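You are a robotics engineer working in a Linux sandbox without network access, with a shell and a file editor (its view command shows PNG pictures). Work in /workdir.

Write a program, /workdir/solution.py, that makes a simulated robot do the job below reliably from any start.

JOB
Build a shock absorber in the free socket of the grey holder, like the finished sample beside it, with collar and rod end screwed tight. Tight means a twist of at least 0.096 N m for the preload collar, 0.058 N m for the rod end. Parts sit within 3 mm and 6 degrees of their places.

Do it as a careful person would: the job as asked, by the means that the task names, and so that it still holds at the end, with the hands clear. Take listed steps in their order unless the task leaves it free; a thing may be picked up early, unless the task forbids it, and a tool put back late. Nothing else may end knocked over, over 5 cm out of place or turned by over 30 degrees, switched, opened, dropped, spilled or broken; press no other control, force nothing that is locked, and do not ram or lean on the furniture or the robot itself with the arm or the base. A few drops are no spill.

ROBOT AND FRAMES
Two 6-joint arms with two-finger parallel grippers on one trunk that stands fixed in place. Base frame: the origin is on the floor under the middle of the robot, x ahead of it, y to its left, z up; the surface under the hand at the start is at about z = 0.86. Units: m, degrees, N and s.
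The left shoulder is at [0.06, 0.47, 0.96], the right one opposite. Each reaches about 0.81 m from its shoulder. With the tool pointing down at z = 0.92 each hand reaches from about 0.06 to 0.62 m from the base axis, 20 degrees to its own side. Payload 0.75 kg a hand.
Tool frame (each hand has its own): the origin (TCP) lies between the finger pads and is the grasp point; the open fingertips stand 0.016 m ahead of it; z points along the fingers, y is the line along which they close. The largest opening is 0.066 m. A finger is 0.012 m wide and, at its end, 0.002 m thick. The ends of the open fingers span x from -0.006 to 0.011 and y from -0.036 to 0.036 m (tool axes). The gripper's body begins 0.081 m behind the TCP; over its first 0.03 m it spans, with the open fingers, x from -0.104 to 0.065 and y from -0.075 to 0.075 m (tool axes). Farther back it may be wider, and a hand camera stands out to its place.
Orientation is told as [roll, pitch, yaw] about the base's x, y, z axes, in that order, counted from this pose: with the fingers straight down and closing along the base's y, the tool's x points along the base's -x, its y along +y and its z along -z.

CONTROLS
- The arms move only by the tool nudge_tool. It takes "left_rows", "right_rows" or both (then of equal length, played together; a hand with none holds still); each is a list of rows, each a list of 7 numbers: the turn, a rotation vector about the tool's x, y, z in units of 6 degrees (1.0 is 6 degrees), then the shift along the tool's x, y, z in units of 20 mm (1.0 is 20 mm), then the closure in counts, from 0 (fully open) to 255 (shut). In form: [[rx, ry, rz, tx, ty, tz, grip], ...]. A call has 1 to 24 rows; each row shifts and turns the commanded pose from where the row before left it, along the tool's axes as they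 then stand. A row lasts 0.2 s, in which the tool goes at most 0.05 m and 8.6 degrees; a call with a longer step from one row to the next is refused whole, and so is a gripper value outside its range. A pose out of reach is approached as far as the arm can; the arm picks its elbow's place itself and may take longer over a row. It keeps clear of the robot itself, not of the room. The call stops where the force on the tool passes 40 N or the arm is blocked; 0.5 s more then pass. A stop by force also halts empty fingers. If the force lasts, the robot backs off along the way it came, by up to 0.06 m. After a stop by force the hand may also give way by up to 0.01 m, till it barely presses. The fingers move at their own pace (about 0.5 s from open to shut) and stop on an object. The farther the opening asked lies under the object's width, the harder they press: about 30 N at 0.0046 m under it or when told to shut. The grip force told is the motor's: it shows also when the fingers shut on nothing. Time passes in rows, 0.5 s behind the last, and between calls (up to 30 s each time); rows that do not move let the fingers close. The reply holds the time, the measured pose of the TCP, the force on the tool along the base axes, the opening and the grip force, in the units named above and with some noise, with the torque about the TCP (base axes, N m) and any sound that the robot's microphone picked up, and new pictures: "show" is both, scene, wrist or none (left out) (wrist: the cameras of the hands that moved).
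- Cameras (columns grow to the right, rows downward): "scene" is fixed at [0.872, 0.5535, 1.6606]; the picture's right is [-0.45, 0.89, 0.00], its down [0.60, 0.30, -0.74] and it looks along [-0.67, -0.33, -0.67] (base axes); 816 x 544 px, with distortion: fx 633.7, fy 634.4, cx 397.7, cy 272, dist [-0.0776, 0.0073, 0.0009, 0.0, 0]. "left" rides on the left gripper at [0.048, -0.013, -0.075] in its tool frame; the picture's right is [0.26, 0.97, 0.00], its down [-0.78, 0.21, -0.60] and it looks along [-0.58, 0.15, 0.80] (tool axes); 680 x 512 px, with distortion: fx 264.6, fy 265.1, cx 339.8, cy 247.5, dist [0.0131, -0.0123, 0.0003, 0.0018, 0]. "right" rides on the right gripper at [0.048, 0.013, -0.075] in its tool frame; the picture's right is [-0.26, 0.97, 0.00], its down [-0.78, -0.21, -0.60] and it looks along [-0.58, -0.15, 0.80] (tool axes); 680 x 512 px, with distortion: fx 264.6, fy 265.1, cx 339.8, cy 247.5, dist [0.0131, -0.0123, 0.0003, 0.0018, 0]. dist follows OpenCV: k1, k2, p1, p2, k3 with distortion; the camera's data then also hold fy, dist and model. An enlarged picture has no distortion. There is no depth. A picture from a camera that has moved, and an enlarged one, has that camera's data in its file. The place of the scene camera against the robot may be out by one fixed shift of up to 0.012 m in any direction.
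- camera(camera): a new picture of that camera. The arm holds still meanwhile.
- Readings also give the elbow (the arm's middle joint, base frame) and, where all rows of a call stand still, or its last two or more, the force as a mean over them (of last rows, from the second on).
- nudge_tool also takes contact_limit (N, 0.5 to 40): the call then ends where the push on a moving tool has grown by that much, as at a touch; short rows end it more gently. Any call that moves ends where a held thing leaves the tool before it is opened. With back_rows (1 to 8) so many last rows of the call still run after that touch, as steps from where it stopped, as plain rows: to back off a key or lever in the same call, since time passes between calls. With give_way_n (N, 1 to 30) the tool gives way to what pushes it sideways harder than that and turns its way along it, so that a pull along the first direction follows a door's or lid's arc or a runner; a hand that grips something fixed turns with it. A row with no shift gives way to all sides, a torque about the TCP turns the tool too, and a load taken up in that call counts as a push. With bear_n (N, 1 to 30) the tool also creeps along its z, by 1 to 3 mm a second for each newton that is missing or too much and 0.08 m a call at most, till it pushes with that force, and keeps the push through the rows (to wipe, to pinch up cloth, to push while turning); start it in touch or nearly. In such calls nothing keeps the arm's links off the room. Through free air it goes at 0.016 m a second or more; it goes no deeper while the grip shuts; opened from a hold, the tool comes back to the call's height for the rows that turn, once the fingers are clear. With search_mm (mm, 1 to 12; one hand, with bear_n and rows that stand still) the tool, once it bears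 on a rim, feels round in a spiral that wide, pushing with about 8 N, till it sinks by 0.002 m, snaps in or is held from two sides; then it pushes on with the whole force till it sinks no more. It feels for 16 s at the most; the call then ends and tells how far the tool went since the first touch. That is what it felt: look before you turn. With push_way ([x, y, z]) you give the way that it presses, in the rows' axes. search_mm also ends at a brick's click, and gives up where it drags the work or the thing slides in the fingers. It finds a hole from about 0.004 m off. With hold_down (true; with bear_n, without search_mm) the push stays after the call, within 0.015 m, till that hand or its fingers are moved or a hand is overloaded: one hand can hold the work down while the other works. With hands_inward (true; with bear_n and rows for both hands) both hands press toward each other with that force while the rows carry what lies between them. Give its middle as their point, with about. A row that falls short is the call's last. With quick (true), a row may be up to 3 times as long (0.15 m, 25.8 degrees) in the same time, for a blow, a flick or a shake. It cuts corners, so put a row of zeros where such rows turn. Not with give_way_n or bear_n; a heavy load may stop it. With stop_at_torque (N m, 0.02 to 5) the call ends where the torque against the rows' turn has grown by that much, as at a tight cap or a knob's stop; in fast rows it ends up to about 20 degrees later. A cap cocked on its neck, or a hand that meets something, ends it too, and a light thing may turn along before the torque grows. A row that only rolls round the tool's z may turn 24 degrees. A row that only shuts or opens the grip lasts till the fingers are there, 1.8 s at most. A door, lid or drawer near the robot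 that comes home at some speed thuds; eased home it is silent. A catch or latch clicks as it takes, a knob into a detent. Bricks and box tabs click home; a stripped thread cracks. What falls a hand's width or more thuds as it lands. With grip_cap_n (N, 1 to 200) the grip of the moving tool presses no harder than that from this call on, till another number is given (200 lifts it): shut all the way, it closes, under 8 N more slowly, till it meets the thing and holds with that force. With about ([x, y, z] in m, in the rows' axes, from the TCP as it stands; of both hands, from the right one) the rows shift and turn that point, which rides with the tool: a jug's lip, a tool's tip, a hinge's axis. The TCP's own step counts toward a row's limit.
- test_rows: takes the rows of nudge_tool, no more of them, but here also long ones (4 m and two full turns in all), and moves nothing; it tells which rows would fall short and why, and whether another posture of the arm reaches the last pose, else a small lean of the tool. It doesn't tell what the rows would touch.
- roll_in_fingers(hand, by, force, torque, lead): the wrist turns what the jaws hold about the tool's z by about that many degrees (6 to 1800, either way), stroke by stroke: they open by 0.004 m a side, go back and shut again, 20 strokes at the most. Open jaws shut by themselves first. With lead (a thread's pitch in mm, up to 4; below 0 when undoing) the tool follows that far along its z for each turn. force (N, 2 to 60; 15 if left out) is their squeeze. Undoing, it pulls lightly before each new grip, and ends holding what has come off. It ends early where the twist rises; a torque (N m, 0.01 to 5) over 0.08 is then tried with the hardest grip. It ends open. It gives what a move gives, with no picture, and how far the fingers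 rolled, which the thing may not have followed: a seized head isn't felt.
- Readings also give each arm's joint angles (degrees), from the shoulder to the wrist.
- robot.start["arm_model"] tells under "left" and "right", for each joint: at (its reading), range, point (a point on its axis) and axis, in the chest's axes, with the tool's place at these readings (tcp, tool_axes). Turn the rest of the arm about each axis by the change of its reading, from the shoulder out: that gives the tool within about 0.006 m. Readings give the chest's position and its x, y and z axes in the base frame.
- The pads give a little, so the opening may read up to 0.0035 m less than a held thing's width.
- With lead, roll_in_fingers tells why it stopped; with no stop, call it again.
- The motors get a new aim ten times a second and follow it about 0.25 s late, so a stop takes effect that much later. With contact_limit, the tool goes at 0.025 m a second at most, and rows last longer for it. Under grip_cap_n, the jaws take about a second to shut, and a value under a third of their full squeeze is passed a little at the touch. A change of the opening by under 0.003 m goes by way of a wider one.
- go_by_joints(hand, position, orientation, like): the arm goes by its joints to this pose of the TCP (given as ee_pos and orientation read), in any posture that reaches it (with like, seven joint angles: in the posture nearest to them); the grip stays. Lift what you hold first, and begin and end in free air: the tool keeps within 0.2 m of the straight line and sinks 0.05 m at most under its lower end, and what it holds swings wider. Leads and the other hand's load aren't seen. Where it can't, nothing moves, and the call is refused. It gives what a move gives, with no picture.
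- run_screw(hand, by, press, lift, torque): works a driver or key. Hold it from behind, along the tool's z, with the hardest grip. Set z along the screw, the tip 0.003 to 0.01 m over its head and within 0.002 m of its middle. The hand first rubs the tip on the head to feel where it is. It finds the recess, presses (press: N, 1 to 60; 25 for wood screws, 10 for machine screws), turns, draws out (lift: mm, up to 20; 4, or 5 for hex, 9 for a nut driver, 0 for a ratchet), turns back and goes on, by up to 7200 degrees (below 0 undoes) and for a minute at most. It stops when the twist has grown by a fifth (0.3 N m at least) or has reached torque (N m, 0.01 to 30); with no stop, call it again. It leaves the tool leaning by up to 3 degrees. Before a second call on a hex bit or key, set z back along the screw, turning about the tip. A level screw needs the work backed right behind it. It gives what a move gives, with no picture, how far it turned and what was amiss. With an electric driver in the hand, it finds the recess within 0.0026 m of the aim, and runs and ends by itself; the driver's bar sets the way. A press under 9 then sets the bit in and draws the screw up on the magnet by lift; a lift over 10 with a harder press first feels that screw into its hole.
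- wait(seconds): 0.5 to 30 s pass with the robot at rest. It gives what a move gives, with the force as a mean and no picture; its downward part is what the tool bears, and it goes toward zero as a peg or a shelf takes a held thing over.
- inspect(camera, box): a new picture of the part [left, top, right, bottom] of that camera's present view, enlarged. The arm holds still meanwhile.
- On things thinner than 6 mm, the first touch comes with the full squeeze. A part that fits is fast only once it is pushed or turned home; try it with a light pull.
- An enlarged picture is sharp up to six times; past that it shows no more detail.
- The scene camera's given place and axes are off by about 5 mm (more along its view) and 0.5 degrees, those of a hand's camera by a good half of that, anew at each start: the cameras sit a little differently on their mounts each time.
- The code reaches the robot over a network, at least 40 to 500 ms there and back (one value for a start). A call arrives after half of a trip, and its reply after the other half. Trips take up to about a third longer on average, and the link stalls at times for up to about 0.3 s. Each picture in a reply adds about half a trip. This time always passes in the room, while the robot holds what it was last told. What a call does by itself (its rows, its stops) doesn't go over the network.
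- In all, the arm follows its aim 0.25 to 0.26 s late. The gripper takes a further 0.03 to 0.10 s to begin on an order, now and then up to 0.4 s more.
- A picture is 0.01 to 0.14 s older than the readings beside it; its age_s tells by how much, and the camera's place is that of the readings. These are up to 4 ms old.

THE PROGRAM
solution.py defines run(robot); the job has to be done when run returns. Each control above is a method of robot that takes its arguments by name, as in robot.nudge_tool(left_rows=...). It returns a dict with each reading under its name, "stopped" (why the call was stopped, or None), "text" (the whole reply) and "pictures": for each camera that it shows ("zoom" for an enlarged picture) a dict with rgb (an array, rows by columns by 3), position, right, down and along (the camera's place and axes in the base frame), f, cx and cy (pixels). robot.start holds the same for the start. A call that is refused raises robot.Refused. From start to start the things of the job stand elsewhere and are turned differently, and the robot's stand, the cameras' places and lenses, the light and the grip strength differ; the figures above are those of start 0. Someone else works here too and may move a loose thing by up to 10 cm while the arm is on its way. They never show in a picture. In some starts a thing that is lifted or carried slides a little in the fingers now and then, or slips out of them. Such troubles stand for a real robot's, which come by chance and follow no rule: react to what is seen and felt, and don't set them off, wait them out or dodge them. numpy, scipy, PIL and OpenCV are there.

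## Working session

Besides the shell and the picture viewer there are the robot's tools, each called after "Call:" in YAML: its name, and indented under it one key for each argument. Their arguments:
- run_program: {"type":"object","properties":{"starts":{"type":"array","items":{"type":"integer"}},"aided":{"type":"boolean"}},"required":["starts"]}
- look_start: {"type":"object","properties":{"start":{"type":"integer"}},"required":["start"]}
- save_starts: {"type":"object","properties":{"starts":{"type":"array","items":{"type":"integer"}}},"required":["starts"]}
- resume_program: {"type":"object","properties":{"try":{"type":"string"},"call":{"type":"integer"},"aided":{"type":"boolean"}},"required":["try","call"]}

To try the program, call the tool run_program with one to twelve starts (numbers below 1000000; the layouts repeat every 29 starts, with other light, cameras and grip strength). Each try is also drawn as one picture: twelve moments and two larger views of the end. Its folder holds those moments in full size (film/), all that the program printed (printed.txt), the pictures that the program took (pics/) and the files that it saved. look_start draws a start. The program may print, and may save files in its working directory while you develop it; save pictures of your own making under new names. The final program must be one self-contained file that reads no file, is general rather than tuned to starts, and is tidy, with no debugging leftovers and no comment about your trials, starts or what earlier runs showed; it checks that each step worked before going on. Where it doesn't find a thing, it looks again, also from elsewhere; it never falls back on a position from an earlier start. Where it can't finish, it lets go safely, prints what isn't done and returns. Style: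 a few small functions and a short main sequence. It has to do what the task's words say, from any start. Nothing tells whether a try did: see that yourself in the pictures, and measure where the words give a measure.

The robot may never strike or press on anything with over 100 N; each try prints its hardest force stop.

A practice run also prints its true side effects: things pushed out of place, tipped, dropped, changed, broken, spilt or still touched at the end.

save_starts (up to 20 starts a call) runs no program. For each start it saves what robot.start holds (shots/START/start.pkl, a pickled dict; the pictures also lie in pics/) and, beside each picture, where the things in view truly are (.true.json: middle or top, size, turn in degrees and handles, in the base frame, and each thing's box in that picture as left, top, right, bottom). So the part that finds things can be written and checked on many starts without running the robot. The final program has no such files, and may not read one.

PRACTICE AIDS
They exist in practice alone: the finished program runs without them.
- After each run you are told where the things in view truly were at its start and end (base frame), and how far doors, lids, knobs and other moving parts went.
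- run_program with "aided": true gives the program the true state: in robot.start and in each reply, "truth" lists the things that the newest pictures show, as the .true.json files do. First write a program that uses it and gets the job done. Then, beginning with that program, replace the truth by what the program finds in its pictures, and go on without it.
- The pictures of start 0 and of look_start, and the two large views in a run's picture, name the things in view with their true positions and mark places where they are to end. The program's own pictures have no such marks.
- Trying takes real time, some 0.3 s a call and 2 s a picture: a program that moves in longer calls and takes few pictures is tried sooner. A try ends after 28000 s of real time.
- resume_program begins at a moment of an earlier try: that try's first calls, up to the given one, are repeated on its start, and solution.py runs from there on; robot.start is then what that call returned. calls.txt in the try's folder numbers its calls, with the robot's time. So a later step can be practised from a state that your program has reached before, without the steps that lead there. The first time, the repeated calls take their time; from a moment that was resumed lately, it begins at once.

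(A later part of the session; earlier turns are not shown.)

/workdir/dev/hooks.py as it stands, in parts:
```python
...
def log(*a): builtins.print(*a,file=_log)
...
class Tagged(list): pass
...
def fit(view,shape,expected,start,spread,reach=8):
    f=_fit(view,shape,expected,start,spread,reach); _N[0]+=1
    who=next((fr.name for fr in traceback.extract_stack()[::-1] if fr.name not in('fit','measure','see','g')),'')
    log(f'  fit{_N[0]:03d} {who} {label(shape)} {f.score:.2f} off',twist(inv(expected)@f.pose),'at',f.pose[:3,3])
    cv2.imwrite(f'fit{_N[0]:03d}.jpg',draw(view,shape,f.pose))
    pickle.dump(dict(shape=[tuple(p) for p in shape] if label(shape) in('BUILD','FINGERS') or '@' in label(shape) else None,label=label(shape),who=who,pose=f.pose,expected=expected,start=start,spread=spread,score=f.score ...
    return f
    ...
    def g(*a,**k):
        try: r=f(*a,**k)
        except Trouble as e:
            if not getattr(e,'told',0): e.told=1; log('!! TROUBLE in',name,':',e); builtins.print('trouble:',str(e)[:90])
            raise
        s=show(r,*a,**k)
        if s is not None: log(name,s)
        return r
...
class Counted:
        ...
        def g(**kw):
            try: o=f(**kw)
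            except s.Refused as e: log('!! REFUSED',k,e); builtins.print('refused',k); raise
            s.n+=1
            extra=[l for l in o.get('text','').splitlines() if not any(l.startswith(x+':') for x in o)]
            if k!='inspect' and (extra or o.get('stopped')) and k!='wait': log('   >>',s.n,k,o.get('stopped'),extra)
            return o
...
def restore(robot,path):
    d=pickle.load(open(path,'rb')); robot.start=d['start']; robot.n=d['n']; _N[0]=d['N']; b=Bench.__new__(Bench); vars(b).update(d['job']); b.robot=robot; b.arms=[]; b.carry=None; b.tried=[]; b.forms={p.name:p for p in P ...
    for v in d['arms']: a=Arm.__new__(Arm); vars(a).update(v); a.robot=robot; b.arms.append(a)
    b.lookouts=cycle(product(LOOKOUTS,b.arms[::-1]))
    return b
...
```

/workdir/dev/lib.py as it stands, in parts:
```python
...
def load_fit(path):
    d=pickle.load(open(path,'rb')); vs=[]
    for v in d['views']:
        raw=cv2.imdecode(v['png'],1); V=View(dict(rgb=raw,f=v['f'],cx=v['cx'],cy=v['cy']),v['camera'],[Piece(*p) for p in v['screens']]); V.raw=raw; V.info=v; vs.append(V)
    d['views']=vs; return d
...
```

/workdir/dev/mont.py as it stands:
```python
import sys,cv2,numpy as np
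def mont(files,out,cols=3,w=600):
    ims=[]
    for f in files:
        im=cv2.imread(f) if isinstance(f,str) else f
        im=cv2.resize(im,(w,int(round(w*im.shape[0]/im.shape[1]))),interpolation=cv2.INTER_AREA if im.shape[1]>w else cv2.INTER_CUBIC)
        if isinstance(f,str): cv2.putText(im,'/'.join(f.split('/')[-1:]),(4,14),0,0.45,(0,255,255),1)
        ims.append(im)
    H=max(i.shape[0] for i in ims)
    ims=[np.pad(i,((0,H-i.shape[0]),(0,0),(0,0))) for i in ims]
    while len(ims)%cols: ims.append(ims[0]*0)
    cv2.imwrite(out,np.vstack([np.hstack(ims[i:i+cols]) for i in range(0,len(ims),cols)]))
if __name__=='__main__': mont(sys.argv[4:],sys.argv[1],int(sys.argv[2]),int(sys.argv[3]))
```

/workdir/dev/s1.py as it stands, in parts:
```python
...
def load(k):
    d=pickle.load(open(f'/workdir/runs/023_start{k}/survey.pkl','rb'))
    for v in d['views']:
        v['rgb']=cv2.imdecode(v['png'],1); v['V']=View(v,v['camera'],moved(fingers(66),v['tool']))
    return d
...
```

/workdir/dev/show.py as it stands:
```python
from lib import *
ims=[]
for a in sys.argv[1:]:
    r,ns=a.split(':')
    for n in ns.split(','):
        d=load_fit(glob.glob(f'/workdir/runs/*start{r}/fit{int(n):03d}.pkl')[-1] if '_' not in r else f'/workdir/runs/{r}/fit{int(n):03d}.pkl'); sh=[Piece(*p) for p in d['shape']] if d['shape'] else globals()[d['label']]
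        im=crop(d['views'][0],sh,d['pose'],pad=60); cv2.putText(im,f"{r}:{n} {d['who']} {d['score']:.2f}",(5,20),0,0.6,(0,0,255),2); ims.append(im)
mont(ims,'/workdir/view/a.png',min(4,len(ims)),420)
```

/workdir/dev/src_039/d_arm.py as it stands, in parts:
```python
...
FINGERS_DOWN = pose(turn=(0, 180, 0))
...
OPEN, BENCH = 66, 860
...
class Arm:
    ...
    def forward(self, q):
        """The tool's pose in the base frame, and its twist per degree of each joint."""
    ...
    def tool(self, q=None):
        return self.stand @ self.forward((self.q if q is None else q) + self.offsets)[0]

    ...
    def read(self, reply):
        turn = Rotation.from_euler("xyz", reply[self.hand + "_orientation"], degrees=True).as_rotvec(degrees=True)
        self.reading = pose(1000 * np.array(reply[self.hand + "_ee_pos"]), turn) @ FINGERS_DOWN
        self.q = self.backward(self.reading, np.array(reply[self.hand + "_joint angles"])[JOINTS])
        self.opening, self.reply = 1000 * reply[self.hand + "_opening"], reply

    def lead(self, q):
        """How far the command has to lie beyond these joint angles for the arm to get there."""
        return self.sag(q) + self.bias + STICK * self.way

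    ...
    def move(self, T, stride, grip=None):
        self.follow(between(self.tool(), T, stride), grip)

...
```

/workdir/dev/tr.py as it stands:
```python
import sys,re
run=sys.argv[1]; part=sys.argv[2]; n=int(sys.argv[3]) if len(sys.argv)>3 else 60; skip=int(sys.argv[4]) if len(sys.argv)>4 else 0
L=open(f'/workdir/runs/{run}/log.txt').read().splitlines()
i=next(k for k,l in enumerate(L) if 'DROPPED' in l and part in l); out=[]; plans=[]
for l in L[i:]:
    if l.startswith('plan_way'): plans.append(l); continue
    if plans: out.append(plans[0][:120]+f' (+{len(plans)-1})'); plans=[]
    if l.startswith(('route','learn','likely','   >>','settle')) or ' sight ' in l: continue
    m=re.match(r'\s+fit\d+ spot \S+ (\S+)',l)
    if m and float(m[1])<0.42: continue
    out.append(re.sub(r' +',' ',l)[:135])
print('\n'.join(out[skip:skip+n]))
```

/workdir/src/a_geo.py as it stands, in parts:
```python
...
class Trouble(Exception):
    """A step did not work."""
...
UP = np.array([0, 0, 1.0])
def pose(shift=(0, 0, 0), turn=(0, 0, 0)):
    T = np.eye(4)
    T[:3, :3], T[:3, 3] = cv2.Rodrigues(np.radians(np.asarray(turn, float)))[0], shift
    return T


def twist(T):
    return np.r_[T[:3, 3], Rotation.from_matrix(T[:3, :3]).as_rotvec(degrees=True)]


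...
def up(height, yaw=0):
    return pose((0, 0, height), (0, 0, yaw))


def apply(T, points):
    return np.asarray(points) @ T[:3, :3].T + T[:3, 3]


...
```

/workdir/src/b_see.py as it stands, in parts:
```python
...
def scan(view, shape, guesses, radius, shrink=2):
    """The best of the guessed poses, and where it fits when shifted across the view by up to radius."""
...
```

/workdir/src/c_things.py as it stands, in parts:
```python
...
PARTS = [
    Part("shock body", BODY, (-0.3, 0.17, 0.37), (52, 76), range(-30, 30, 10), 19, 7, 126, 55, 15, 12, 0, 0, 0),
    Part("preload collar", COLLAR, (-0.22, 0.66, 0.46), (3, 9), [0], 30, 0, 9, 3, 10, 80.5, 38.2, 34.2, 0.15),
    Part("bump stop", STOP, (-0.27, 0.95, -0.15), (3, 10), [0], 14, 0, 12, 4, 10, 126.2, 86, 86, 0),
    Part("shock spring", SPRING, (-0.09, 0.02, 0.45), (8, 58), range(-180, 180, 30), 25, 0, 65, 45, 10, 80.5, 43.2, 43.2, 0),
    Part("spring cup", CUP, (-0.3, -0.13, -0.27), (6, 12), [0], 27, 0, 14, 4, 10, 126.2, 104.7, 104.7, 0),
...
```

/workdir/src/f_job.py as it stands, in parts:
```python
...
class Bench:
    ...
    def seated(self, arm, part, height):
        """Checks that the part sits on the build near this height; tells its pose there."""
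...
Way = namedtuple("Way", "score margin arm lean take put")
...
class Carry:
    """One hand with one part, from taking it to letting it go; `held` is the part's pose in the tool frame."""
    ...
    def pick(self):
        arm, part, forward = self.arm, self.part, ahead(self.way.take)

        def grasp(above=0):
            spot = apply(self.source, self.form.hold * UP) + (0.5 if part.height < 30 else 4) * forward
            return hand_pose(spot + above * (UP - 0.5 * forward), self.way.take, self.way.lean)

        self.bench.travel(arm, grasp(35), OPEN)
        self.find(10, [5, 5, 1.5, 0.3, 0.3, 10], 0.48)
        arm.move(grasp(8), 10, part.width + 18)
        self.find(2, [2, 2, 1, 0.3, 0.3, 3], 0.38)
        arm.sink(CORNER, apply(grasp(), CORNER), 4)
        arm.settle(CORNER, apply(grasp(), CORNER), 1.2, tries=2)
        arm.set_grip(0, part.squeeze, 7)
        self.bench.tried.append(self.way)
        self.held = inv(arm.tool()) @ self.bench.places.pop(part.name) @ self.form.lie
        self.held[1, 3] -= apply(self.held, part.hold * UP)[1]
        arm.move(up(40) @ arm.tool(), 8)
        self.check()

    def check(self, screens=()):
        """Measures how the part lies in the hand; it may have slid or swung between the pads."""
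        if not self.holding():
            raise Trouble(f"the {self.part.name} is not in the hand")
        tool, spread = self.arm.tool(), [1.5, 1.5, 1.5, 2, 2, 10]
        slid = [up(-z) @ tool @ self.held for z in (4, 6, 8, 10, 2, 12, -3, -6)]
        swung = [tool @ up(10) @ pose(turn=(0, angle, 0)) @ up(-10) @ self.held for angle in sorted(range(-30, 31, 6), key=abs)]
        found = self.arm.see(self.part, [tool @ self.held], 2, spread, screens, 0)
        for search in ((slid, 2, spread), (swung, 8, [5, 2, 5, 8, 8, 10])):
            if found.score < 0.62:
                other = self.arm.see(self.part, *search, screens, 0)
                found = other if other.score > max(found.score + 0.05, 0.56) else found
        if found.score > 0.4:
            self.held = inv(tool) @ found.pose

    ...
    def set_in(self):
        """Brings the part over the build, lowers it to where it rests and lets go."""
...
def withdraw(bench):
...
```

View /workdir/runs/041_start190/film.png

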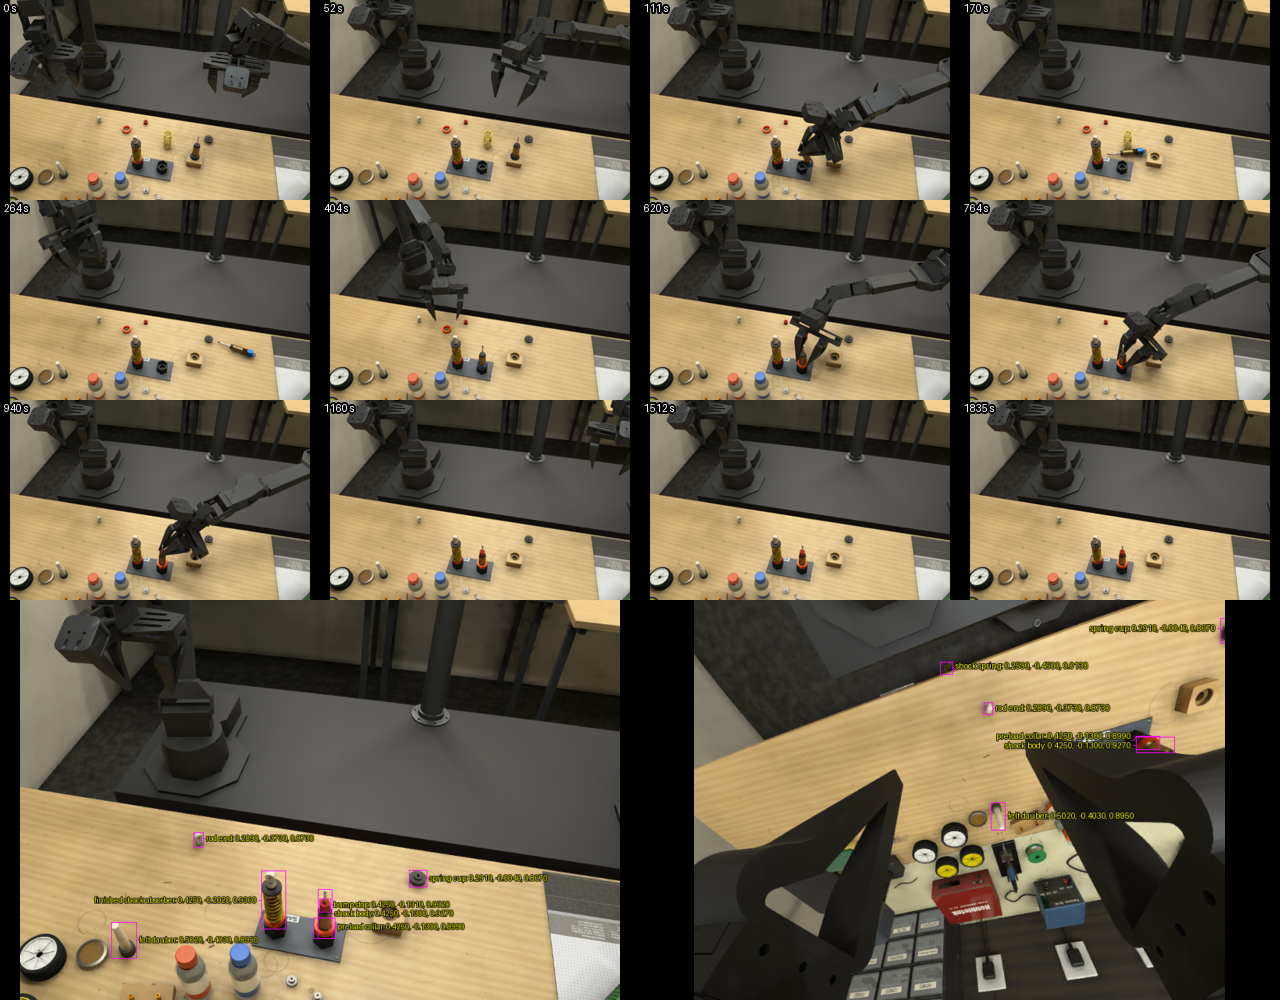

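```bash
cd /workdir; for r in 040 041; do echo == $r; grep "FINGERS" runs/${r}_start190/log.txt | sed 's/  */ /g' | cut -c1-70 | head -32 | paste - - ; grep "^learn" runs/${r}_start190/log.txt | sed -n '10,12p' | cut -c1-170;  grep " sight " runs/${r}_start190/log.txt | head -12 | awk '{printf "%s ",$4}'; echo; done
```

```text
== 040
 fit001 <genexpr> FINGERS 0.40 off [ 0.1 -1.5 -22.4 -0.1 -0. 0. ] at [	 fit002 <genexpr> FINGERS 0.39 off [ 8.2 -3. -10.4 -0.1 0. 0. ] at [20
 fit003 <genexpr> FINGERS 0.40 off [ 5.3 -0.2 -5.4 -0.1 0. 0. ] at [20	 fit004 <genexpr> FINGERS 0.66 off [ 5.7 -0.1 -3.2 -0.2 0. 0.1] at [20
 fit005 <genexpr> FINGERS 0.66 off [ 5.7 -0.1 -3.2 -0.1 0. 0.1] at [20	 fit006 <genexpr> FINGERS 0.66 off [ 5.7 -0.1 -3.2 -0.2 0. 0.1] at [20
 fit007 <genexpr> FINGERS 0.66 off [ 5.7 -0.1 -3.2 -0.1 0. 0.1] at [20	 fit008 <genexpr> FINGERS 0.66 off [ 5.7 -0.1 -3.2 -0.1 0. 0.1] at [20
 fit009 <genexpr> FINGERS 0.57 off [ 4.9 -0.5 -0.7 -0. -0. -0. ] at [2	 fit010 <genexpr> FINGERS 0.43 off [ 4.3 -0.9 2.5 0. -0. -0.1] at [204
 fit011 <genexpr> FINGERS 0.44 off [ 4.1 -1. 4.3 -0.1 -0. 0. ] at [205	 fit012 <genexpr> FINGERS 0.26 off [ 2.5 -1.9 11.4 -0.1 -0. 0. ] at [2
 fit013 <genexpr> FINGERS 0.30 off [ 1.6 -2.2 11.3 -0.1 -0. -0. ] at [	 fit014 <genexpr> FINGERS 0.31 off [ 0.2 -2.9 15.4 -0. -0. 0. ] at [20
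 fit015 <genexpr> FINGERS 0.30 off [-0.8 -3.3 15. -0. -0. 0. ] at [209	 fit016 <genexpr> FINGERS 0.47 off [ -8.2 1. -20.7 0.1 -0. -0. ] at [ 
 fit017 <genexpr> FINGERS 0.47 off [ -8.2 1. -20.7 0.1 -0. -0. ] at [ 	 fit018 <genexpr> FINGERS 0.36 off [ 0.2 4.5 -6.6 0. 0.1 0. ] at [ 208
 fit019 <genexpr> FINGERS 0.46 off [-1.6 2.9 -3.3 0.1 0. 0. ] at [ 210	 fit020 <genexpr> FINGERS 0.47 off [-1.6 2.9 -3.3 0.1 0. 0. ] at [ 210
 fit021 <genexpr> FINGERS 0.68 off [-4.6 0.3 2.4 0.2 -0. -0.1] at [ 21	 fit022 <genexpr> FINGERS 0.68 off [-4.6 0.3 2.4 0.2 -0. -0.1] at [ 21
 fit023 <genexpr> FINGERS 0.68 off [-4.6 0.3 2.4 0.2 -0. -0.1] at [ 21	 fit024 <genexpr> FINGERS 0.68 off [-4.6 0.3 2.4 0.2 -0. -0.1] at [ 21
 fit025 <genexpr> FINGERS 0.68 off [-4.6 0.3 2.4 0.2 -0. -0.1] at [ 21	 fit026 <genexpr> FINGERS 0.68 off [-4.6 0.3 2.4 0.2 -0. -0.1] at [ 21
 fit027 <genexpr> FINGERS 0.68 off [-4.6 0.3 2.4 0.2 -0. -0.1] at [ 21	 fit028 <genexpr> FINGERS 0.29 off [-5.7 -1.6 12. 0. 0. -0. ] at [ 215
 fit029 <genexpr> FINGERS 0.32 off [-7. -2.3 10.2 0. 0. -0. ] at [ 216	 fit030 <genexpr> FINGERS 0.28 off [-7.6 -2.6 10.2 0.1 0. -0. ] at [ 2
learn left offsets [-0.  -0.1 -0.3  0.9  1.2 -4.1] origin [ 419.  -134.4  859.7    0.2    0.4   -0.5]
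learn right offsets [-0.  -0.2  0.   2.8  0.7  2.8] origin [ 418.8 -123.3  857.7   -0.2   -0.1    0.6]
learn left offsets [-0.  -0.1 -0.2  1.   1.2 -4. ] origin [ 419.5 -134.8  858.5    0.2   -0.1   -0.4]
0.18 0.68 0.73 0.68 0.73 0.74 0.57 0.59 0.73 0.65 0.62 0.71 
== 041
 fit001 <genexpr> FINGERS 0.56 off [ 1.6 -0.9 -26.4 -0.1 -0. 0.1] at [	 fit002 <genexpr> FINGERS 0.46 off [ 7. -3.2 -16.9 -0. 0.1 0. ] at [20
 fit003 <genexpr> FINGERS 0.49 off [ 5.6 -0.2 -4.2 -0.1 0. 0. ] at [20	 fit004 <genexpr> FINGERS 0.67 off [ 5.8 -0.1 -3. -0.1 0. 0.1] at [203
 fit005 <genexpr> FINGERS 0.67 off [ 5.8 -0.1 -3. -0.1 0. 0.1] at [203	 fit006 <genexpr> FINGERS 0.67 off [ 5.8 -0.2 -3. -0.1 0. 0.1] at [203
 fit007 <genexpr> FINGERS 0.67 off [ 5.8 -0.1 -3. -0.1 0. 0.1] at [203	 fit008 <genexpr> FINGERS 0.67 off [ 5.8 -0.1 -3. -0.1 0. 0.1] at [203
 fit009 <genexpr> FINGERS 0.50 off [ 4.9 -0.7 0.4 0. -0.1 -0.1] at [20	 fit010 <genexpr> FINGERS 0.40 off [ 3.9 -1.2 5.6 -0. -0. 0. ] at [205
 fit011 <genexpr> FINGERS 0.40 off [ 3.9 -1.3 5.9 -0. -0. 0. ] at [205	 fit012 <genexpr> FINGERS 0.35 off [ 2.9 -1.8 11.2 -0. -0. 0. ] at [20
 fit013 <genexpr> FINGERS 0.28 off [ 1.8 -2.3 11. -0.1 -0. 0. ] at [20	 fit014 <genexpr> FINGERS 0.27 off [ 0.2 -3.1 16.4 -0. -0. 0. ] at [20
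 fit015 <genexpr> FINGERS 0.33 off [-0.5 -3.4 17.4 -0. -0. 0. ] at [20	 fit016 <genexpr> FINGERS 0.46 off [ -8.3 1. -20.4 0.1 -0. -0. ] at [ 
 fit017 <genexpr> FINGERS 0.44 off [ -8.3 1. -20.5 0.1 -0. -0. ] at [ 	 fit018 <genexpr> FINGERS 0.45 off [ -8.3 1. -20.4 0.1 -0. -0. ] at [ 
 fit019 <genexpr> FINGERS 0.47 off [-1.8 2.9 -3.1 0.1 0. -0. ] at [ 21	 fit020 <genexpr> FINGERS 0.46 off [-1.8 2.9 -3.1 0.1 0. 0. ] at [ 210
 fit021 <genexpr> FINGERS 0.46 off [-1.8 2.9 -3.1 0.1 0. -0. ] at [ 21	 fit022 <genexpr> FINGERS 0.68 off [-4.7 0.2 2.7 0.2 -0. -0.1] at [ 21
 fit023 <genexpr> FINGERS 0.68 off [-4.7 0.2 2.7 0.2 -0. -0.1] at [ 21	 fit024 <genexpr> FINGERS 0.68 off [-4.7 0.2 2.7 0.2 -0. -0.1] at [ 21
 fit025 <genexpr> FINGERS 0.68 off [-4.7 0.2 2.7 0.2 -0. -0.1] at [ 21	 fit026 <genexpr> FINGERS 0.68 off [-4.7 0.2 2.7 0.2 -0. -0.1] at [ 21
 fit027 <genexpr> FINGERS 0.68 off [-4.7 0.2 2.7 0.2 -0. -0.1] at [ 21	 fit028 <genexpr> FINGERS 0.31 off [-5.4 -0.9 8.2 0. 0. -0. ] at [ 214
 fit029 <genexpr> FINGERS 0.28 off [-5.8 -1.6 11.9 0. 0. -0. ] at [ 21	 fit030 <genexpr> FINGERS 0.30 off [-7.7 -2.6 9.7 0. 0. -0. ] at [ 217
learn left offsets [-0.  -0.1 -0.2  1.   1.2 -4. ] origin [ 418.1 -134.1  859.2    0.2    0.5   -0.5]
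learn right offsets [-0.  -0.1  0.   2.8  0.7  2.9] origin [ 418.4 -123.4  857.4   -0.2    0.     0.5]
learn left offsets [-0.  -0.1 -0.2  1.   1.2 -4. ] origin [ 419.1 -134.1  858.8    0.3    0.1   -0.4]
0.14 0.71 0.72 0.67 0.73 0.74 0.56 0.59 0.69 0.66 0.62 0.70 
```

```bash
cd /workdir; awk '/saved before_body/{p=1} /saved before_collar/{exit} p' runs/040_start190/log.txt | grep -v "^route\|^learn\|^likely\| sight \|spot" | sed 's/  */ /g' | cut -c1-150 | head -14; grep -n "^settle" runs/041_start190/log.txt | head -2; cd dev; python3 show.py 041_start190:49,51,53,55 040_start190:49,50,51,52
```

```text
== saved before_body at call 31 real 88 cpu 7
travel err [-0.1 0.6 -2.5] r n=34 t=60 corner [-220.5 -44.4 289.7] F [-0.4, -4.2, -3.2] open 65.9 q [ 80 -11 86 -29 94 62]
plan_way --- shock body tilt 0 left lean 45 take -70 put -70 margin 18 score 29 [array([-49.2, 88.5, -0.5])]
travel err [-1.4 0.4 -1.5] l n=45 t=72 corner [-55.2 101.6 88.5] F [-3.2, 5.0, 0.8] open 65.9 q [ 55 22 89 23 27 -29]
 fit049 find BODY 0.53 off [-0.2 -1. -2. 0.3 -0.2 0.2] at [-49.4 87.5 -2. ]
 fit050 find BODY 0.52 off [-0.4 -0.7 -2. 0.3 -0.3 0.3] at [-49.6 87.8 -2. ]
 fit051 find BODY 0.53 off [-0.1 0.6 0. 0.2 -0.1 0.3] at [-49.5 88.2 -2. ]
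 fit052 find BODY 0.51 off [-0.1 0.7 0.2 0.1 -0.2 -0.4] at [-49.5 88.2 -1.8]
sink True err [-0.2 -0.2 0.5] l n=53 t=78 corner [-48.7 83.8 53.5] F [-1.7, 1.6, 1.1] open 37.0 q [ 55 27 88 28 21 -34]
settle err [-0.2 -0.2 0.5]
 fit053 check BODY 0.66 off [-0.3 -0.4 0.3 -0.1 0.2 0.1] at [-49.7 88.6 34.8]
check held [ 50.5 0.1 50.6 -78.9 -113.8 34.1] open 18.5
travel err [0.3 1.2 1. ] l n=57 t=84 corner [-18.8 54.6 97.7] F [-4.8, 6.3, -0.5] open 18.5 q [ 55 32 71 20 33 -24]
 fit054 check BODY 0.66 off [ 0.1 0.4 -0.1 0.2 0.1 -0.4] at [-20.1 58. 43.9]
105:settle err [-0.2  0.  -1.5]
124:settle err [-0.2 -0.4 22.9]
```

View /workdir/view/a.png

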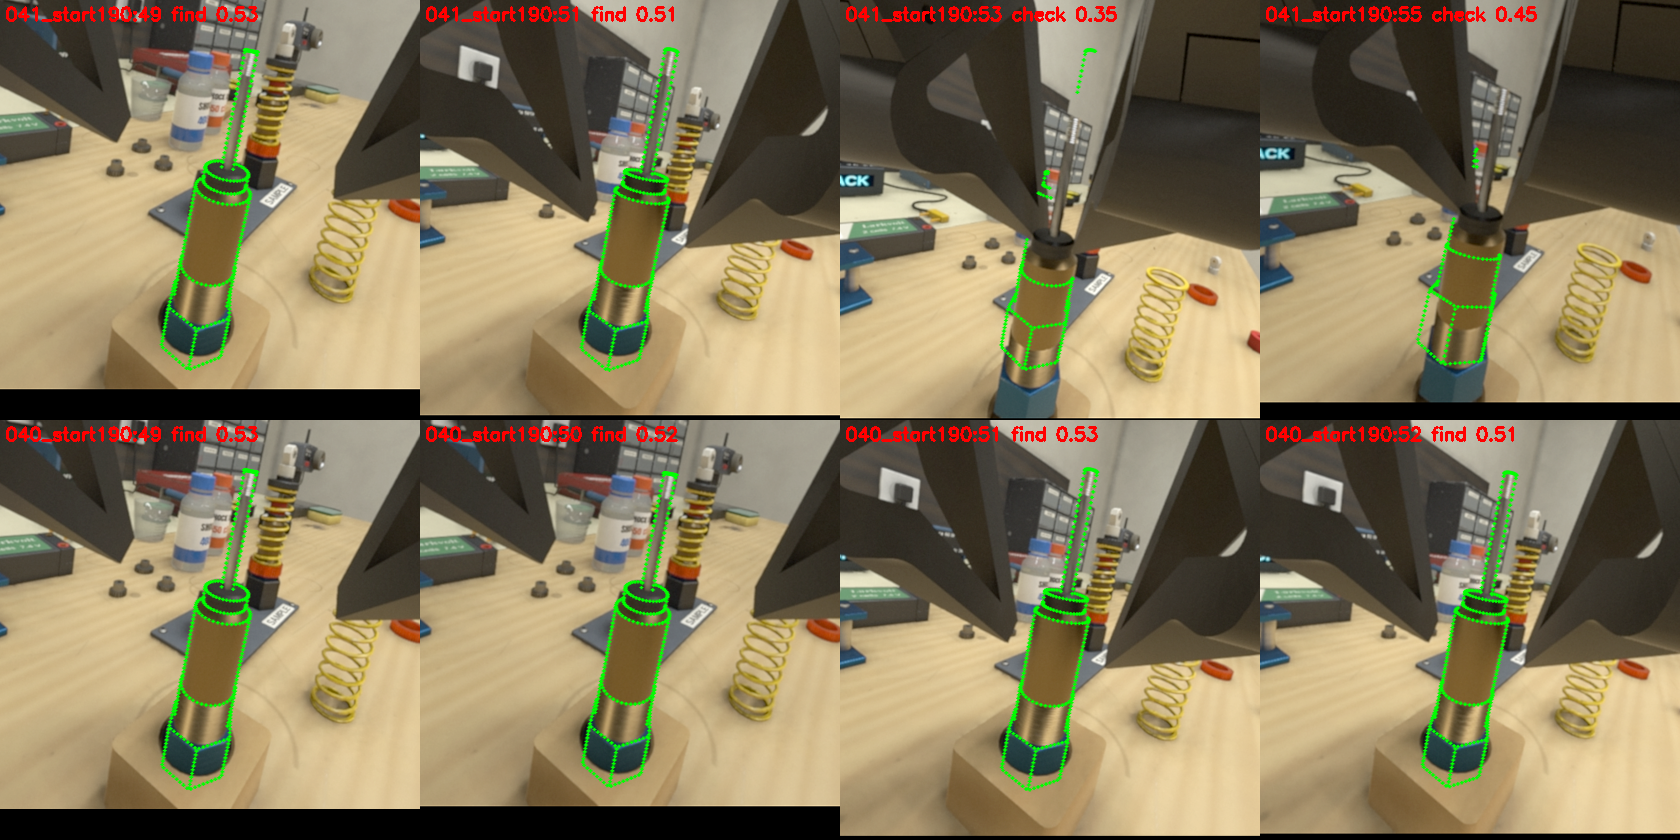

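```bash
cd /workdir/dev; cat > far.py <<'E'
from lib import *
for r,ns,part in (('041_start190',(53,54,56,57,60,61,67),PARTS[0]),('040_start190',(53,54),PARTS[0]),('030_start173',(112,113,115,116,117),PARTS[3])):
    for n in ns:
        d=load_fit(f'/workdir/runs/{r}/fit{n:03d}.pkl'); v=d['views'][0]; E=d['expected']
        G=[up(-z)@E@up(0,y) for z in (24,15,18,21,27,30,33,36) for y in part.yaws]
        a,b=scan(v,part.shape,G,4); g=fit(v,part.shape,a,b,[3,3,3,4,4,10]); print(r,n,d['who'],'%.2f -> %.2f'%(d['score'],g.score),(g.pose-E)[:3,3],twist(inv(E)@g.pose)[3:],'open %.1f'%v.info['opening'])
E
python3 far.py; cd ..; python3 - <<'E'
import glob,re
low=[];n=0
for f in sorted(glob.glob('/workdir/runs/0[2-4]*/log.txt')):
    cur=[];first=False
    for l in open(f):
        m=re.match(r'\s+fit(\d+) (\S+) (\S+) ([\d.]+)',l)
        if m and m[2]=='find': first=True; cur=[]
        if m and m[2]=='check': cur.append((float(m[4]),m[1],m[3]))
        if l.startswith('check held'):
            if cur:
                n+=1
                if max(cur)[0]<0.52: low.append((f.split('/')[-2],first,max(cur),l.split()[-1]))
            first=False;cur=[]
print(n); [print(x) for x in low if '190' not in x[0]]
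E
```

```text
041_start190 53 check 0.35 -> 0.68 [ -1.98   3.14 -22.8 ] [-1.32  0.24 17.27] open 12.0
041_start190 54 check 0.37 -> 0.64 [ -1.7    2.73 -12.43] [-1.77  0.22 -3.21] open 12.0
041_start190 56 check 0.36 -> 0.71 [ -1.92   1.74 -22.24] [-2.56 -0.51 15.48] open 12.0
041_start190 57 check 0.48 -> 0.72 [ -1.84   1.63 -12.2 ] [-2.56 -0.51 15.48] open 12.0
041_start190 60 check 0.36 -> 0.34 [  2.91   5.04 -12.26] [-3.59 -6.02  6.12] open 11.5
041_start190 61 check 0.38 -> 0.34 [  3.02   4.08 -16.83] [-4.11 -6.98 14.77] open 11.5
041_start190 67 check 0.34 -> 0.39 [  1.97   3.73 -11.19] [-2.63 -4.57  6.21] open 11.5
040_start190 53 check 0.66 -> 0.24 [ -2.61   1.74 -14.74] [ 1.86  2.41 -1.  ] open 18.5
040_start190 54 check 0.66 -> 0.33 [ -1.63   3.87 -14.27] [ 2.62  1.41 -2.68] open 18.5
030_start173 112 check 0.49 -> 0.35 [  1.35  -0.52 -15.07] [  0.05  -0.91 -33.62] open 24.0
030_start173 113 check 0.48 -> 0.31 [  0.66  -0.05 -11.66] [   0.75    0.86 -111.05] open 24.0
030_start173 115 check 0.46 -> 0.35 [  1.92  -0.68 -16.32] [-1.11 -0.11 93.4 ] open 24.0
030_start173 116 check 0.45 -> 0.34 [  2.02  -0.71 -13.1 ] [ -0.32   1.07 173.85] open 24.0
030_start173 117 check 0.48 -> 0.30 [  1.64  -0.57 -12.75] [   1.53    0.03 -144.62] open 24.0
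1539
('024_start89', True, (0.5, '038', 'COLLAR'), '29.1')
('024_start89', False, (0.39, '040', 'COLLAR'), '29.1')
('024_start89', False, (0.43, '043', 'COLLAR'), '29.1')
('024_start89', False, (0.47, '115', 'ROD_END'), '12.3')
('024_start89', False, (0.51, '116', 'ROD_END'), '12.3')
('028_start142', False, (0.5, '079', 'SPRING'), '24.8')
('028_start162', False, (0.3, '038', 'COLLAR'), '28.9')
('029_start149', True, (0.36, '027', 'BODY'), '18.2')
('029_start149', False, (0.43, '030', 'BODY'), '18.2')
('029_start149', False, (0.39, '034', 'BODY'), '18.2')
('029_start149', False, (0.51, '038', 'BODY'), '18.2')
('030_start173', False, (0.5, '111', 'SPRING'), '24.0')
('030_start173', False, (0.48, '117', 'SPRING'), '24.0')
('036_start179', True, (0.49, '208', 'body@91'), '18.0')
('036_start181', True, (0.42, '052', 'BODY'), '14.0')
('039_start183', True, (0.37, '052', 'BODY'), '18.1')
('039_start185', True, (0.43, '056', 'BODY'), '18.1')
('041_start191', False, (0.46, '171', 'SPRING'), '25.0')
('041_start191', False, (0.51, '173', 'SPRING'), '24.8')
('041_start191', False, (0.43, '310', 'SPRING'), '24.7')
('041_start191', False, (0.51, '314', 'SPRING'), '24.8')
('041_start191', False, (0.51, '320', 'SPRING'), '24.8')
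('041_start191', False, (0.5, '325', 'SPRING'), '25.0')
('041_start191', False, (0.5, '348', 'SPRING'), '24.8')
('041_start191', False, (0.45, '354', 'SPRING'), '24.8')
('041_start191', False, (0.45, '356', 'SPRING'), '24.8')
('041_start191', False, (0.43, '361', 'SPRING'), '24.8')
```

```bash
cd /workdir; python3 - <<'E'
def sub(f,a,b,n=1):
    s=open(f).read(); assert s.count(a)==n,(f,a,s.count(a)); open(f,'w').write(s.replace(a,b))
sub('src/f_job.py','''        slid = [up(-z) @ tool @ self.held for z in (4, 6, 8, 10, 2, 12, -3, -6)]
''','''        slid, slipped = ([up(-z) @ tool @ self.held for z in drops] for drops in ((4, 6, 8, 10, 2, 12, -3, -6), (24, 15, 19, 29, 34)))
''')
sub('src/f_job.py','for search in ((slid, 2, spread), (swung, 8, [5, 2, 5, 8, 8, 10])):','for search in ((slid, 2, spread), (slipped, 4, [3, 3, 3, 4, 4, 10]), (swung, 8, [5, 2, 5, 8, 8, 10])):')
E
sed -n 52,60p runs/041_start190/calls.txt | cut -c1-140
cat > dev/r5.py <<'E'
def run(robot):
    now=robot.start; robot=Counted(robot); bench=restore(robot,'/workdir/runs/041_start190/before_body.pkl')
    d=pickle.load(open('/workdir/runs/041_start190/fit053.pkl','rb')); v=d['views'][0]
    for arm in bench.arms:
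        arm.read(now); arm.command=arm.forward(arm.q+arm.lead(arm.q))[0]
    arm=bench.arms[0]; arm.grip=0; arm.stand=v['tool']@inv(arm.tool())@arm.stand
    bench.arms[1].command=pose((250,-420,BENCH+290))@FINGERS_DOWN
    bench.forms={p.name:p for p in PARTS}; bench.block=[(-49,88,29,26)]
    bench.places={'shock body':pose((-49,88,0)),'preload collar':pose((-120,-143,0)),'bump stop':pose((-162,-87,0)),'shock spring':pose((-86,0,0)),'spring cup':pose((-134,126,0)),'rod end':pose((-136,-244,0))}
    c=Carry(bench,PARTS[0],Way(0,0,arm,45,-70,-70)); bench.carry=c; del bench.places['shock body']; c.held=inv(v['tool'])@d['expected']
    try:
        c.check(); c.set_in(); bench.seated(arm,PARTS[0],0); print('seated')
    except Trouble as e: print('failed',e)
    withdraw(bench)
E
python3 dev/mk.py dev/hooks.py dev/r5.py
```

```text
52 79.2 s nudge_tool
53 80.2 s nudge_tool
54 81.3 s nudge_tool
55 83.9 s nudge_tool
56 86.1 s nudge_tool
57 86.2 s inspect
58 86.5 s inspect
59 87.0 s inspect
60 89.2 s nudge_tool
1364 lines
```

Call:
resume_program:
  try: "041_start190"
  call: 56

```text
start 190: the program ran to its end; ended at 144 s after 54 calls; force stops 0; side effects: none; picture: runs/042_start190/film.png
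truly, at the start (base frame, m): shock body middle [0.375, -0.042, 0.925], turned -90.0 degrees; bump stop middle [0.263, -0.218, 0.866], turned -81.0 degrees; shock spring middle [0.34, -0.13, 0.892], turned -96.0 degrees; spring cup middle [0.291, -0.004, 0.867], turned -41.0 degrees; preload collar middle [0.304, -0.273, 0.865], turned 70.0 degrees; rod end middle [0.289, -0.373, 0.873], turned 145.0 degrees; oil bottle cap middle [0.535, -0.282, 0.954], turned -112.0 degrees; felt dauber middle [0.502, -0.403, 0.895], turned -90.0 degrees; finished shock absorber middle [0.425, -0.202, 0.936], turned -90.0 degrees; oil bottle cap middle [0.518, -0.218, 0.954], turned -65.0 degrees; shock oil bottle middle [0.535, -0.282, 0.909], turned -112.0 degrees; tin of tyre dressing middle [0.52, -0.45, 0.864], turned -90.0 degrees; shock oil bottle middle [0.518, -0.218, 0.909], turned -65.0 degrees; spare wheel middle [0.545, -0.515, 0.873], turned -90.0 degrees; block of solder cups middle [0.568, -0.342, 0.872], turned -76.0 degrees; shock stand middle [0.53, 0.01, 0.877], turned -90.0 degrees
truly, at the end (base frame, m): shock body middle [0.425, -0.13, 0.927], turned -90.0 degrees; bump stop middle [0.263, -0.218, 0.866], turned -81.0 degrees; shock spring middle [0.34, -0.13, 0.892], turned -96.0 degrees; spring cup middle [0.291, -0.004, 0.867], turned -41.0 degrees; preload collar middle [0.304, -0.273, 0.865], turned 70.0 degrees; rod end middle [0.289, -0.373, 0.873], turned 145.0 degrees; body clip middle [0.305, 0.4, 0.947], turned -43.0 degrees; body clip middle [0.362, 0.357, 0.958], turned -43.0 degrees; body clip middle [0.358, 0.355, 0.946], turned -43.0 degrees; left rear wheel middle [0.295, 0.451, 0.91], turned to -0.0 degrees (shut 0.0, open 360.0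); spur gear middle [0.411, 0.412, 0.925], turned to -0.0 degrees (shut 0.0, open 360.0); right rear wheel middle [0.405, 0.35, 0.91], turned to -0.0 degrees (shut 0.0, open 360.0); car battery middle [0.433, 0.472, 0.902], turned -43.0 degrees; model car middle [0.45, 0.513, 0.95], turned -43.0 degrees; finished shock absorber middle [0.425, -0.202, 0.936], turned -90.0 degrees; felt dauber middle [0.502, -0.403, 0.895], turned -90.0 degrees
truly, parts that move: left rear wheel turns from 0 (shut) to 360 (open) degrees: -0 at the start, -0 to -0 on the way, -0 at the end; spur gear turns from 0 (shut) to 360 (open) degrees: -0 at the start, -0 to -0 on the way, -0 at the end; right rear wheel turns from 0 (shut) to 360 (open) degrees: -0 at the start, -0 to -0 on the way, -0 at the end
seated
```

```bash
cd /workdir; grep -v "^route\|^learn\|^likely\| sight \|^settle" runs/042_start190/log.txt | sed 's/  */ /g' | cut -c1-150 | head -50; echo; python3 dev/tr.py 041_start191 spring 400 | grep -v "^travel\|spot" | cut -c1-125 | head -42
```

```text
 fit042 check BODY 0.31 off [-1. -0.4 0.2 -1.8 1.3 -2.1] at [-49.1 85.9 37.9]
 fit043 check BODY 0.36 off [ 0.3 -0.2 0.3 -0. 0.6 0.3] at [-47.7 86.3 26. ]
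 fit044 check BODY 0.67 off [-1. 2.5 1.9 -2.3 -0.1 -3.5] at [-49.5 88.8 15.5]
check held [ 68.8 -0.1 62.7 -86.8 -111.6 35.2] open 12.0
travel err [-2.4 0.4 15.4] l n=35 t=89 corner [-19.9 46.7 133.4] F [-6.0, 7.5, -3.1] open 12.0 q [ 54 34 61 22 44 -29]
 fit045 check BODY 0.73 off [ 0.1 -0.3 -0.3 -0.3 -0.1 0.2] at [-21.8 54.5 58. ]
check held [ 68.8 -0.1 63.2 -87.1 -111.7 35.1] open 12.0
 fit047 check BODY 0.69 off [-0.3 0.1 0.5 -0.3 -0. -0.6] at [-2.2 0.3 51. ]
check held [ 68.6 -0.4 62.7 -86.6 -112.2 34.7] open 12.0
 fit048 find_axis HOLDER 0.23 off [-0.1 -0.8 -0.1 -0.8 0.1 0.7] at [-0.1 -0.8 -0.1]
 fit049 find_axis HOLDER 0.76 off [ 1.6 -1.4 -1.1 -1.3 -0.5 -0.7] at [ 1.6 -1.4 -1.1]
sink False err [ 2.1 -6.5 51.9] l n=43 t=97 corner [ 2.2 -12.9 140.5] F [0.9, -0.4, -4.3] open 12.0 q [ 56 59 14 15 63 -20]
sink True err [-0.3 0.2 0.5] l n=73 t=128 corner [-0.7 -7.2 82.5] F [5.1, -7.0, -1.4] open 12.0 q [ 56 49 43 18 44 -26]
sink False err [ 1. -1. 1.6] l n=79 t=135 corner [ 0.1 -7.9 75.7] F [6.3, -9.3, 6.0] open 12.0 q [ 56 49 45 19 42 -29]
 fit050 check BODY 0.73 off [-0.4 -0.4 -0.2 -0.3 0.3 6.3] at [ 2.6 -3.1 0.3]
check held [ 68.5 -0.9 63. -82.9 -114.4 32.6] open 12.0
lower True
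 fit051 seated BODY 0.62 off [-0.9 0.4 -0.6 0.9 0.4 0.9] at [ 0.8 -0.9 -1.8]
seated shock body [-0.8 0.5 -0.6 1. 0.3 -9.1]

!! DROPPED shock spring
!! TROUBLE in pick : test drop
plan_way --- shock spring tilt 91 right lean -36 take -122 put 90 margin -8 score -62 [array([-122. ,   20.9, -122.3])] (+24)
 fit146 find spring@91/180 0.57 off [ 3.6 1.8 -1.9 1.2 -1.7 -0.1] at [-122.4 16.9 -1.9]
 fit147 find spring@91/180 0.58 off [-1. -0.2 -1.7 0.4 0.8 -0.5] at [-122. 17.8 -3.6]
sink True err [-0.5 0.8 -0.3] r n=510 t=709 corner [-120. 22.8 10.9] F [1.5, 0.8, 2.2] open 43.0 q [ 50 21 105 12 18 155]
 fit148 check SPRING 0.50 off [-0.4 1.2 -0.4 1. -0.4 17.3] at [-97.8 58. 44.3]
 fit149 check SPRING 0.71 off [ 0.3 1. 1.6 0.9 -1. 14.8] at [-98.7 56.2 46.9]
check held [ 45.9 0.1 39.7 132.7 -55.5 -68.8] open 24.7
 fit150 check SPRING 0.67 off [ -0.6 0.2 -1.5 0. -0. -10.2] at [ -0.2 -62.1 148.5]
check held [ 46.9 0.4 41. 140.1 -44.4 -72.7] open 24.7
 fit152 check SPRING 0.54 off [ 0.2 -0.4 1.5 -0.5 -0.4 -1.9] at [ 1.6 0.4 132.3]
 fit153 check SPRING 0.52 off [ 0.1 -0.4 -1.5 -0.5 -0.3 1.7] at [ 1.6 0.4 132.4]
 fit154 check SPRING 0.58 off [ 0.2 -0.5 1.5 -0.5 -0.4 0.2] at [ 1.6 0.3 132.3]
check held [ 45.9 0.4 39.9 117.9 -72.8 -62.1] open 24.7
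 fit155 find_axis BUILD 0.50 off [-1.5 1.3 0.6 -0.9 -0.7 -0. ] at [-1.5 1.3 0.6]
sink True err [ 0.3 -0.3 -0.4] r n=532 t=740 corner [ -1.4 3.1 126.8] F [-1.3, -0.5, 1.3] open 24.7 q [ 28 34 67 51 60 -84]
sink True err [-0.2 -0.1 0.6] r n=534 t=742 corner [ -2. 3.2 121.3] F [0.9, 0.6, 1.8] open 24.7 q [ 28 35 68 51 59 -85]
sink False err [0.2 1. 4. ] r n=539 t=747 corner [-0.9 3.6 91.4] F [1.6, -0.3, 6.6] open 24.8 q [ 28 36 71 54 56 -89]
 fit156 check SPRING 0.54 off [-0.3 -0.6 0.1 -0.3 1. 9.2] at [-2.6 3.1 48. ]
 fit157 check SPRING 0.54 off [-0.2 -0.6 2. -0.3 0.8 9.9] at [-2.6 2.9 47.9]
 fit158 check SPRING 0.52 off [ -0.6 -0.3 0.1 -0.2 0.9 -10.6] at [-2.6 3.1 47.9]
check held [ 45.8 1.1 39.7 134.6 -51.8 -69.6] open 24.8
lower False
 fit159 check SPRING 0.47 off [-0. 0.1 -1.9 -0.4 -1.5 -7.5] at [ -2.6 3.7 136.3]
 fit160 check SPRING 0.44 off [ 0.1 -0.5 1.8 -1. -0.3 -7.9] at [ -2.8 3.2 138. ]
 fit161 check SPRING 0.54 off [-0.2 0. -2.2 -0.6 -1.3 -7.6] at [ -2.7 3.8 136. ]
check held [ 47.3 1.1 40.9 155.8 -6.1 -83.6] open 24.8
 fit162 find_axis BUILD 0.48 off [-0.2 -0.8 -0.3 0.7 0.1 0. ] at [-1.7 0.5 0.3]
sink True err [ 0.2 0.9 -1.8] r n=556 t=763 corner [ -3.1 4.8 126.8] F [1.3, 0.8, 1.3] open 24.7 q [ 29 34 66 47 59 -83]
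sink True err [ 0.5 0.5 -0.1] r n=563 t=770 corner [ -2.7 4.4 122. ] F [0.8, 0.4, 1.0] open 24.7 q [ 29 34 67 47 58 -84]
sink False err [0.1 0.9 3.2] r n=569 t=776 corner [-3. 4.6 92. ] F [-3.1, -3.2, 7.9] open 24.8 q [ 29 35 71 49 55 -89]
 fit163 check SPRING 0.75 off [ -0.4 -0.6 1.5 1. 1.2 -26.7] at [-2.7 1.4 48.2]
check held [ 46.3 1.6 39.8 137.5 -46.8 -70.9] open 24.8
lower False
 fit164 check SPRING 0.70 off [ 0.6 -0.4 -0.1 -0.1 -0.1 -4.4] at [ -2.3 0.3 132.5]
check held [ 46.8 1.6 39.3 140.4 -41.9 -72.7] open 24.8
 fit165 find_axis BUILD 0.50 off [-0.2 0.8 0.6 -0.3 0.2 0. ] at [-1.9 1.3 0.9]
sink True err [-0.5 -0.2 -2.1] r n=583 t=791 corner [ -2.2 4. 126. ] F [-4.1, -1.6, 0.0] open 24.8 q [ 28 33 69 52 57 -87]
sink True err [0.4 0.1 0.5] r n=589 t=797 corner [ -1.1 4.2 122. ] F [1.5, 0.1, 1.8] open 24.8 q [ 28 34 70 52 57 -87]
sink False err [-0.4 1.6 3. ] r n=595 t=804 corner [-1.5 4.9 91.3] F [-0.4, -0.8, 7.9] open 25.0 q [ 28 35 74 56 54 -92]
 fit166 check SPRING 0.52 off [ 0.7 -0.3 1.5 1.2 -0.1 -3.3] at [-2.5 3.6 48.7]
```

```bash
cd /workdir; python3 - <<'E'
def sub(f,a,b,n=1):
    s=open(f).read(); assert s.count(a)==n,(f,a,s.count(a)); open(f,'w').write(s.replace(a,b))
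sub('src/f_job.py','''        arm.move(up(40) @ arm.tool(), 8)
        self.check()
''','''        taken = apply(self.held, part.hold * UP)
        arm.move(up(40) @ arm.tool(), 8)
        self.check()
        if norm(apply(self.held, part.hold * UP) - taken) > 15:
            raise Trouble(f"the {part.name} slips in the fingers")
''')
sub('dev/r5.py','''c.check(); c.set_in(); bench.seated(arm,PARTS[0],0); print('seated')''','''c.check(); bench.tried=[c.way]; bench.mishap=True; _mount(bench,PARTS[0]); print('seated')''')
E
python3 dev/mk.py dev/hooks.py dev/r5.py
```

```text
1367 lines
```

Call:
resume_program:
  try: "041_start190"
  call: 56

```text
start 190: the program ran to its end; ended at 150 s after 58 calls; force stops 0; side effects: none; picture: runs/043_start190/film.png
truly, at the start (base frame, m): shock body middle [0.375, -0.042, 0.925], turned -90.0 degrees; bump stop middle [0.263, -0.218, 0.866], turned -81.0 degrees; shock spring middle [0.34, -0.13, 0.892], turned -96.0 degrees; spring cup middle [0.291, -0.004, 0.867], turned -41.0 degrees; preload collar middle [0.304, -0.273, 0.865], turned 70.0 degrees; rod end middle [0.289, -0.373, 0.873], turned 145.0 degrees; oil bottle cap middle [0.535, -0.282, 0.954], turned -112.0 degrees; felt dauber middle [0.502, -0.403, 0.895], turned -90.0 degrees; finished shock absorber middle [0.425, -0.202, 0.936], turned -90.0 degrees; oil bottle cap middle [0.518, -0.218, 0.954], turned -65.0 degrees; shock oil bottle middle [0.535, -0.282, 0.909], turned -112.0 degrees; tin of tyre dressing middle [0.52, -0.45, 0.864], turned -90.0 degrees; shock oil bottle middle [0.518, -0.218, 0.909], turned -65.0 degrees; spare wheel middle [0.545, -0.515, 0.873], turned -90.0 degrees; block of solder cups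 middle [0.568, -0.342, 0.872], turned -76.0 degrees; shock stand middle [0.53, 0.01, 0.877], turned -90.0 degrees
truly, at the end (base frame, m): shock body middle [0.425, -0.13, 0.927], turned -90.0 degrees; bump stop middle [0.263, -0.218, 0.866], turned -81.0 degrees; shock spring middle [0.34, -0.13, 0.892], turned -96.0 degrees; spring cup middle [0.291, -0.004, 0.867], turned -41.0 degrees; preload collar middle [0.304, -0.273, 0.865], turned 70.0 degrees; rod end middle [0.289, -0.373, 0.873], turned 145.0 degrees; finished shock absorber middle [0.425, -0.202, 0.936], turned -90.0 degrees; felt dauber middle [0.502, -0.403, 0.895], turned -90.0 degrees; run-in motor middle [0.477, 0.286, 0.897], turned -43.0 degrees; oil bottle cap middle [0.535, -0.282, 0.954], turned -112.0 degrees; oil bottle cap middle [0.518, -0.218, 0.954], turned -65.0 degrees; tin of tyre dressing middle [0.52, -0.45, 0.864], turned -90.0 degrees; shock oil bottle middle [0.535, -0.282, 0.909], turned -112.0 degrees; spare wheel middle [0.545, -0.515, 0.873], turned -90.0 degrees; shock oil bottle middle [0.518, -0.218, 0.909], turned -65.0 degrees; block of solder cups middle [0.568, -0.342, 0.872], turned -76.0 degrees
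seated
```

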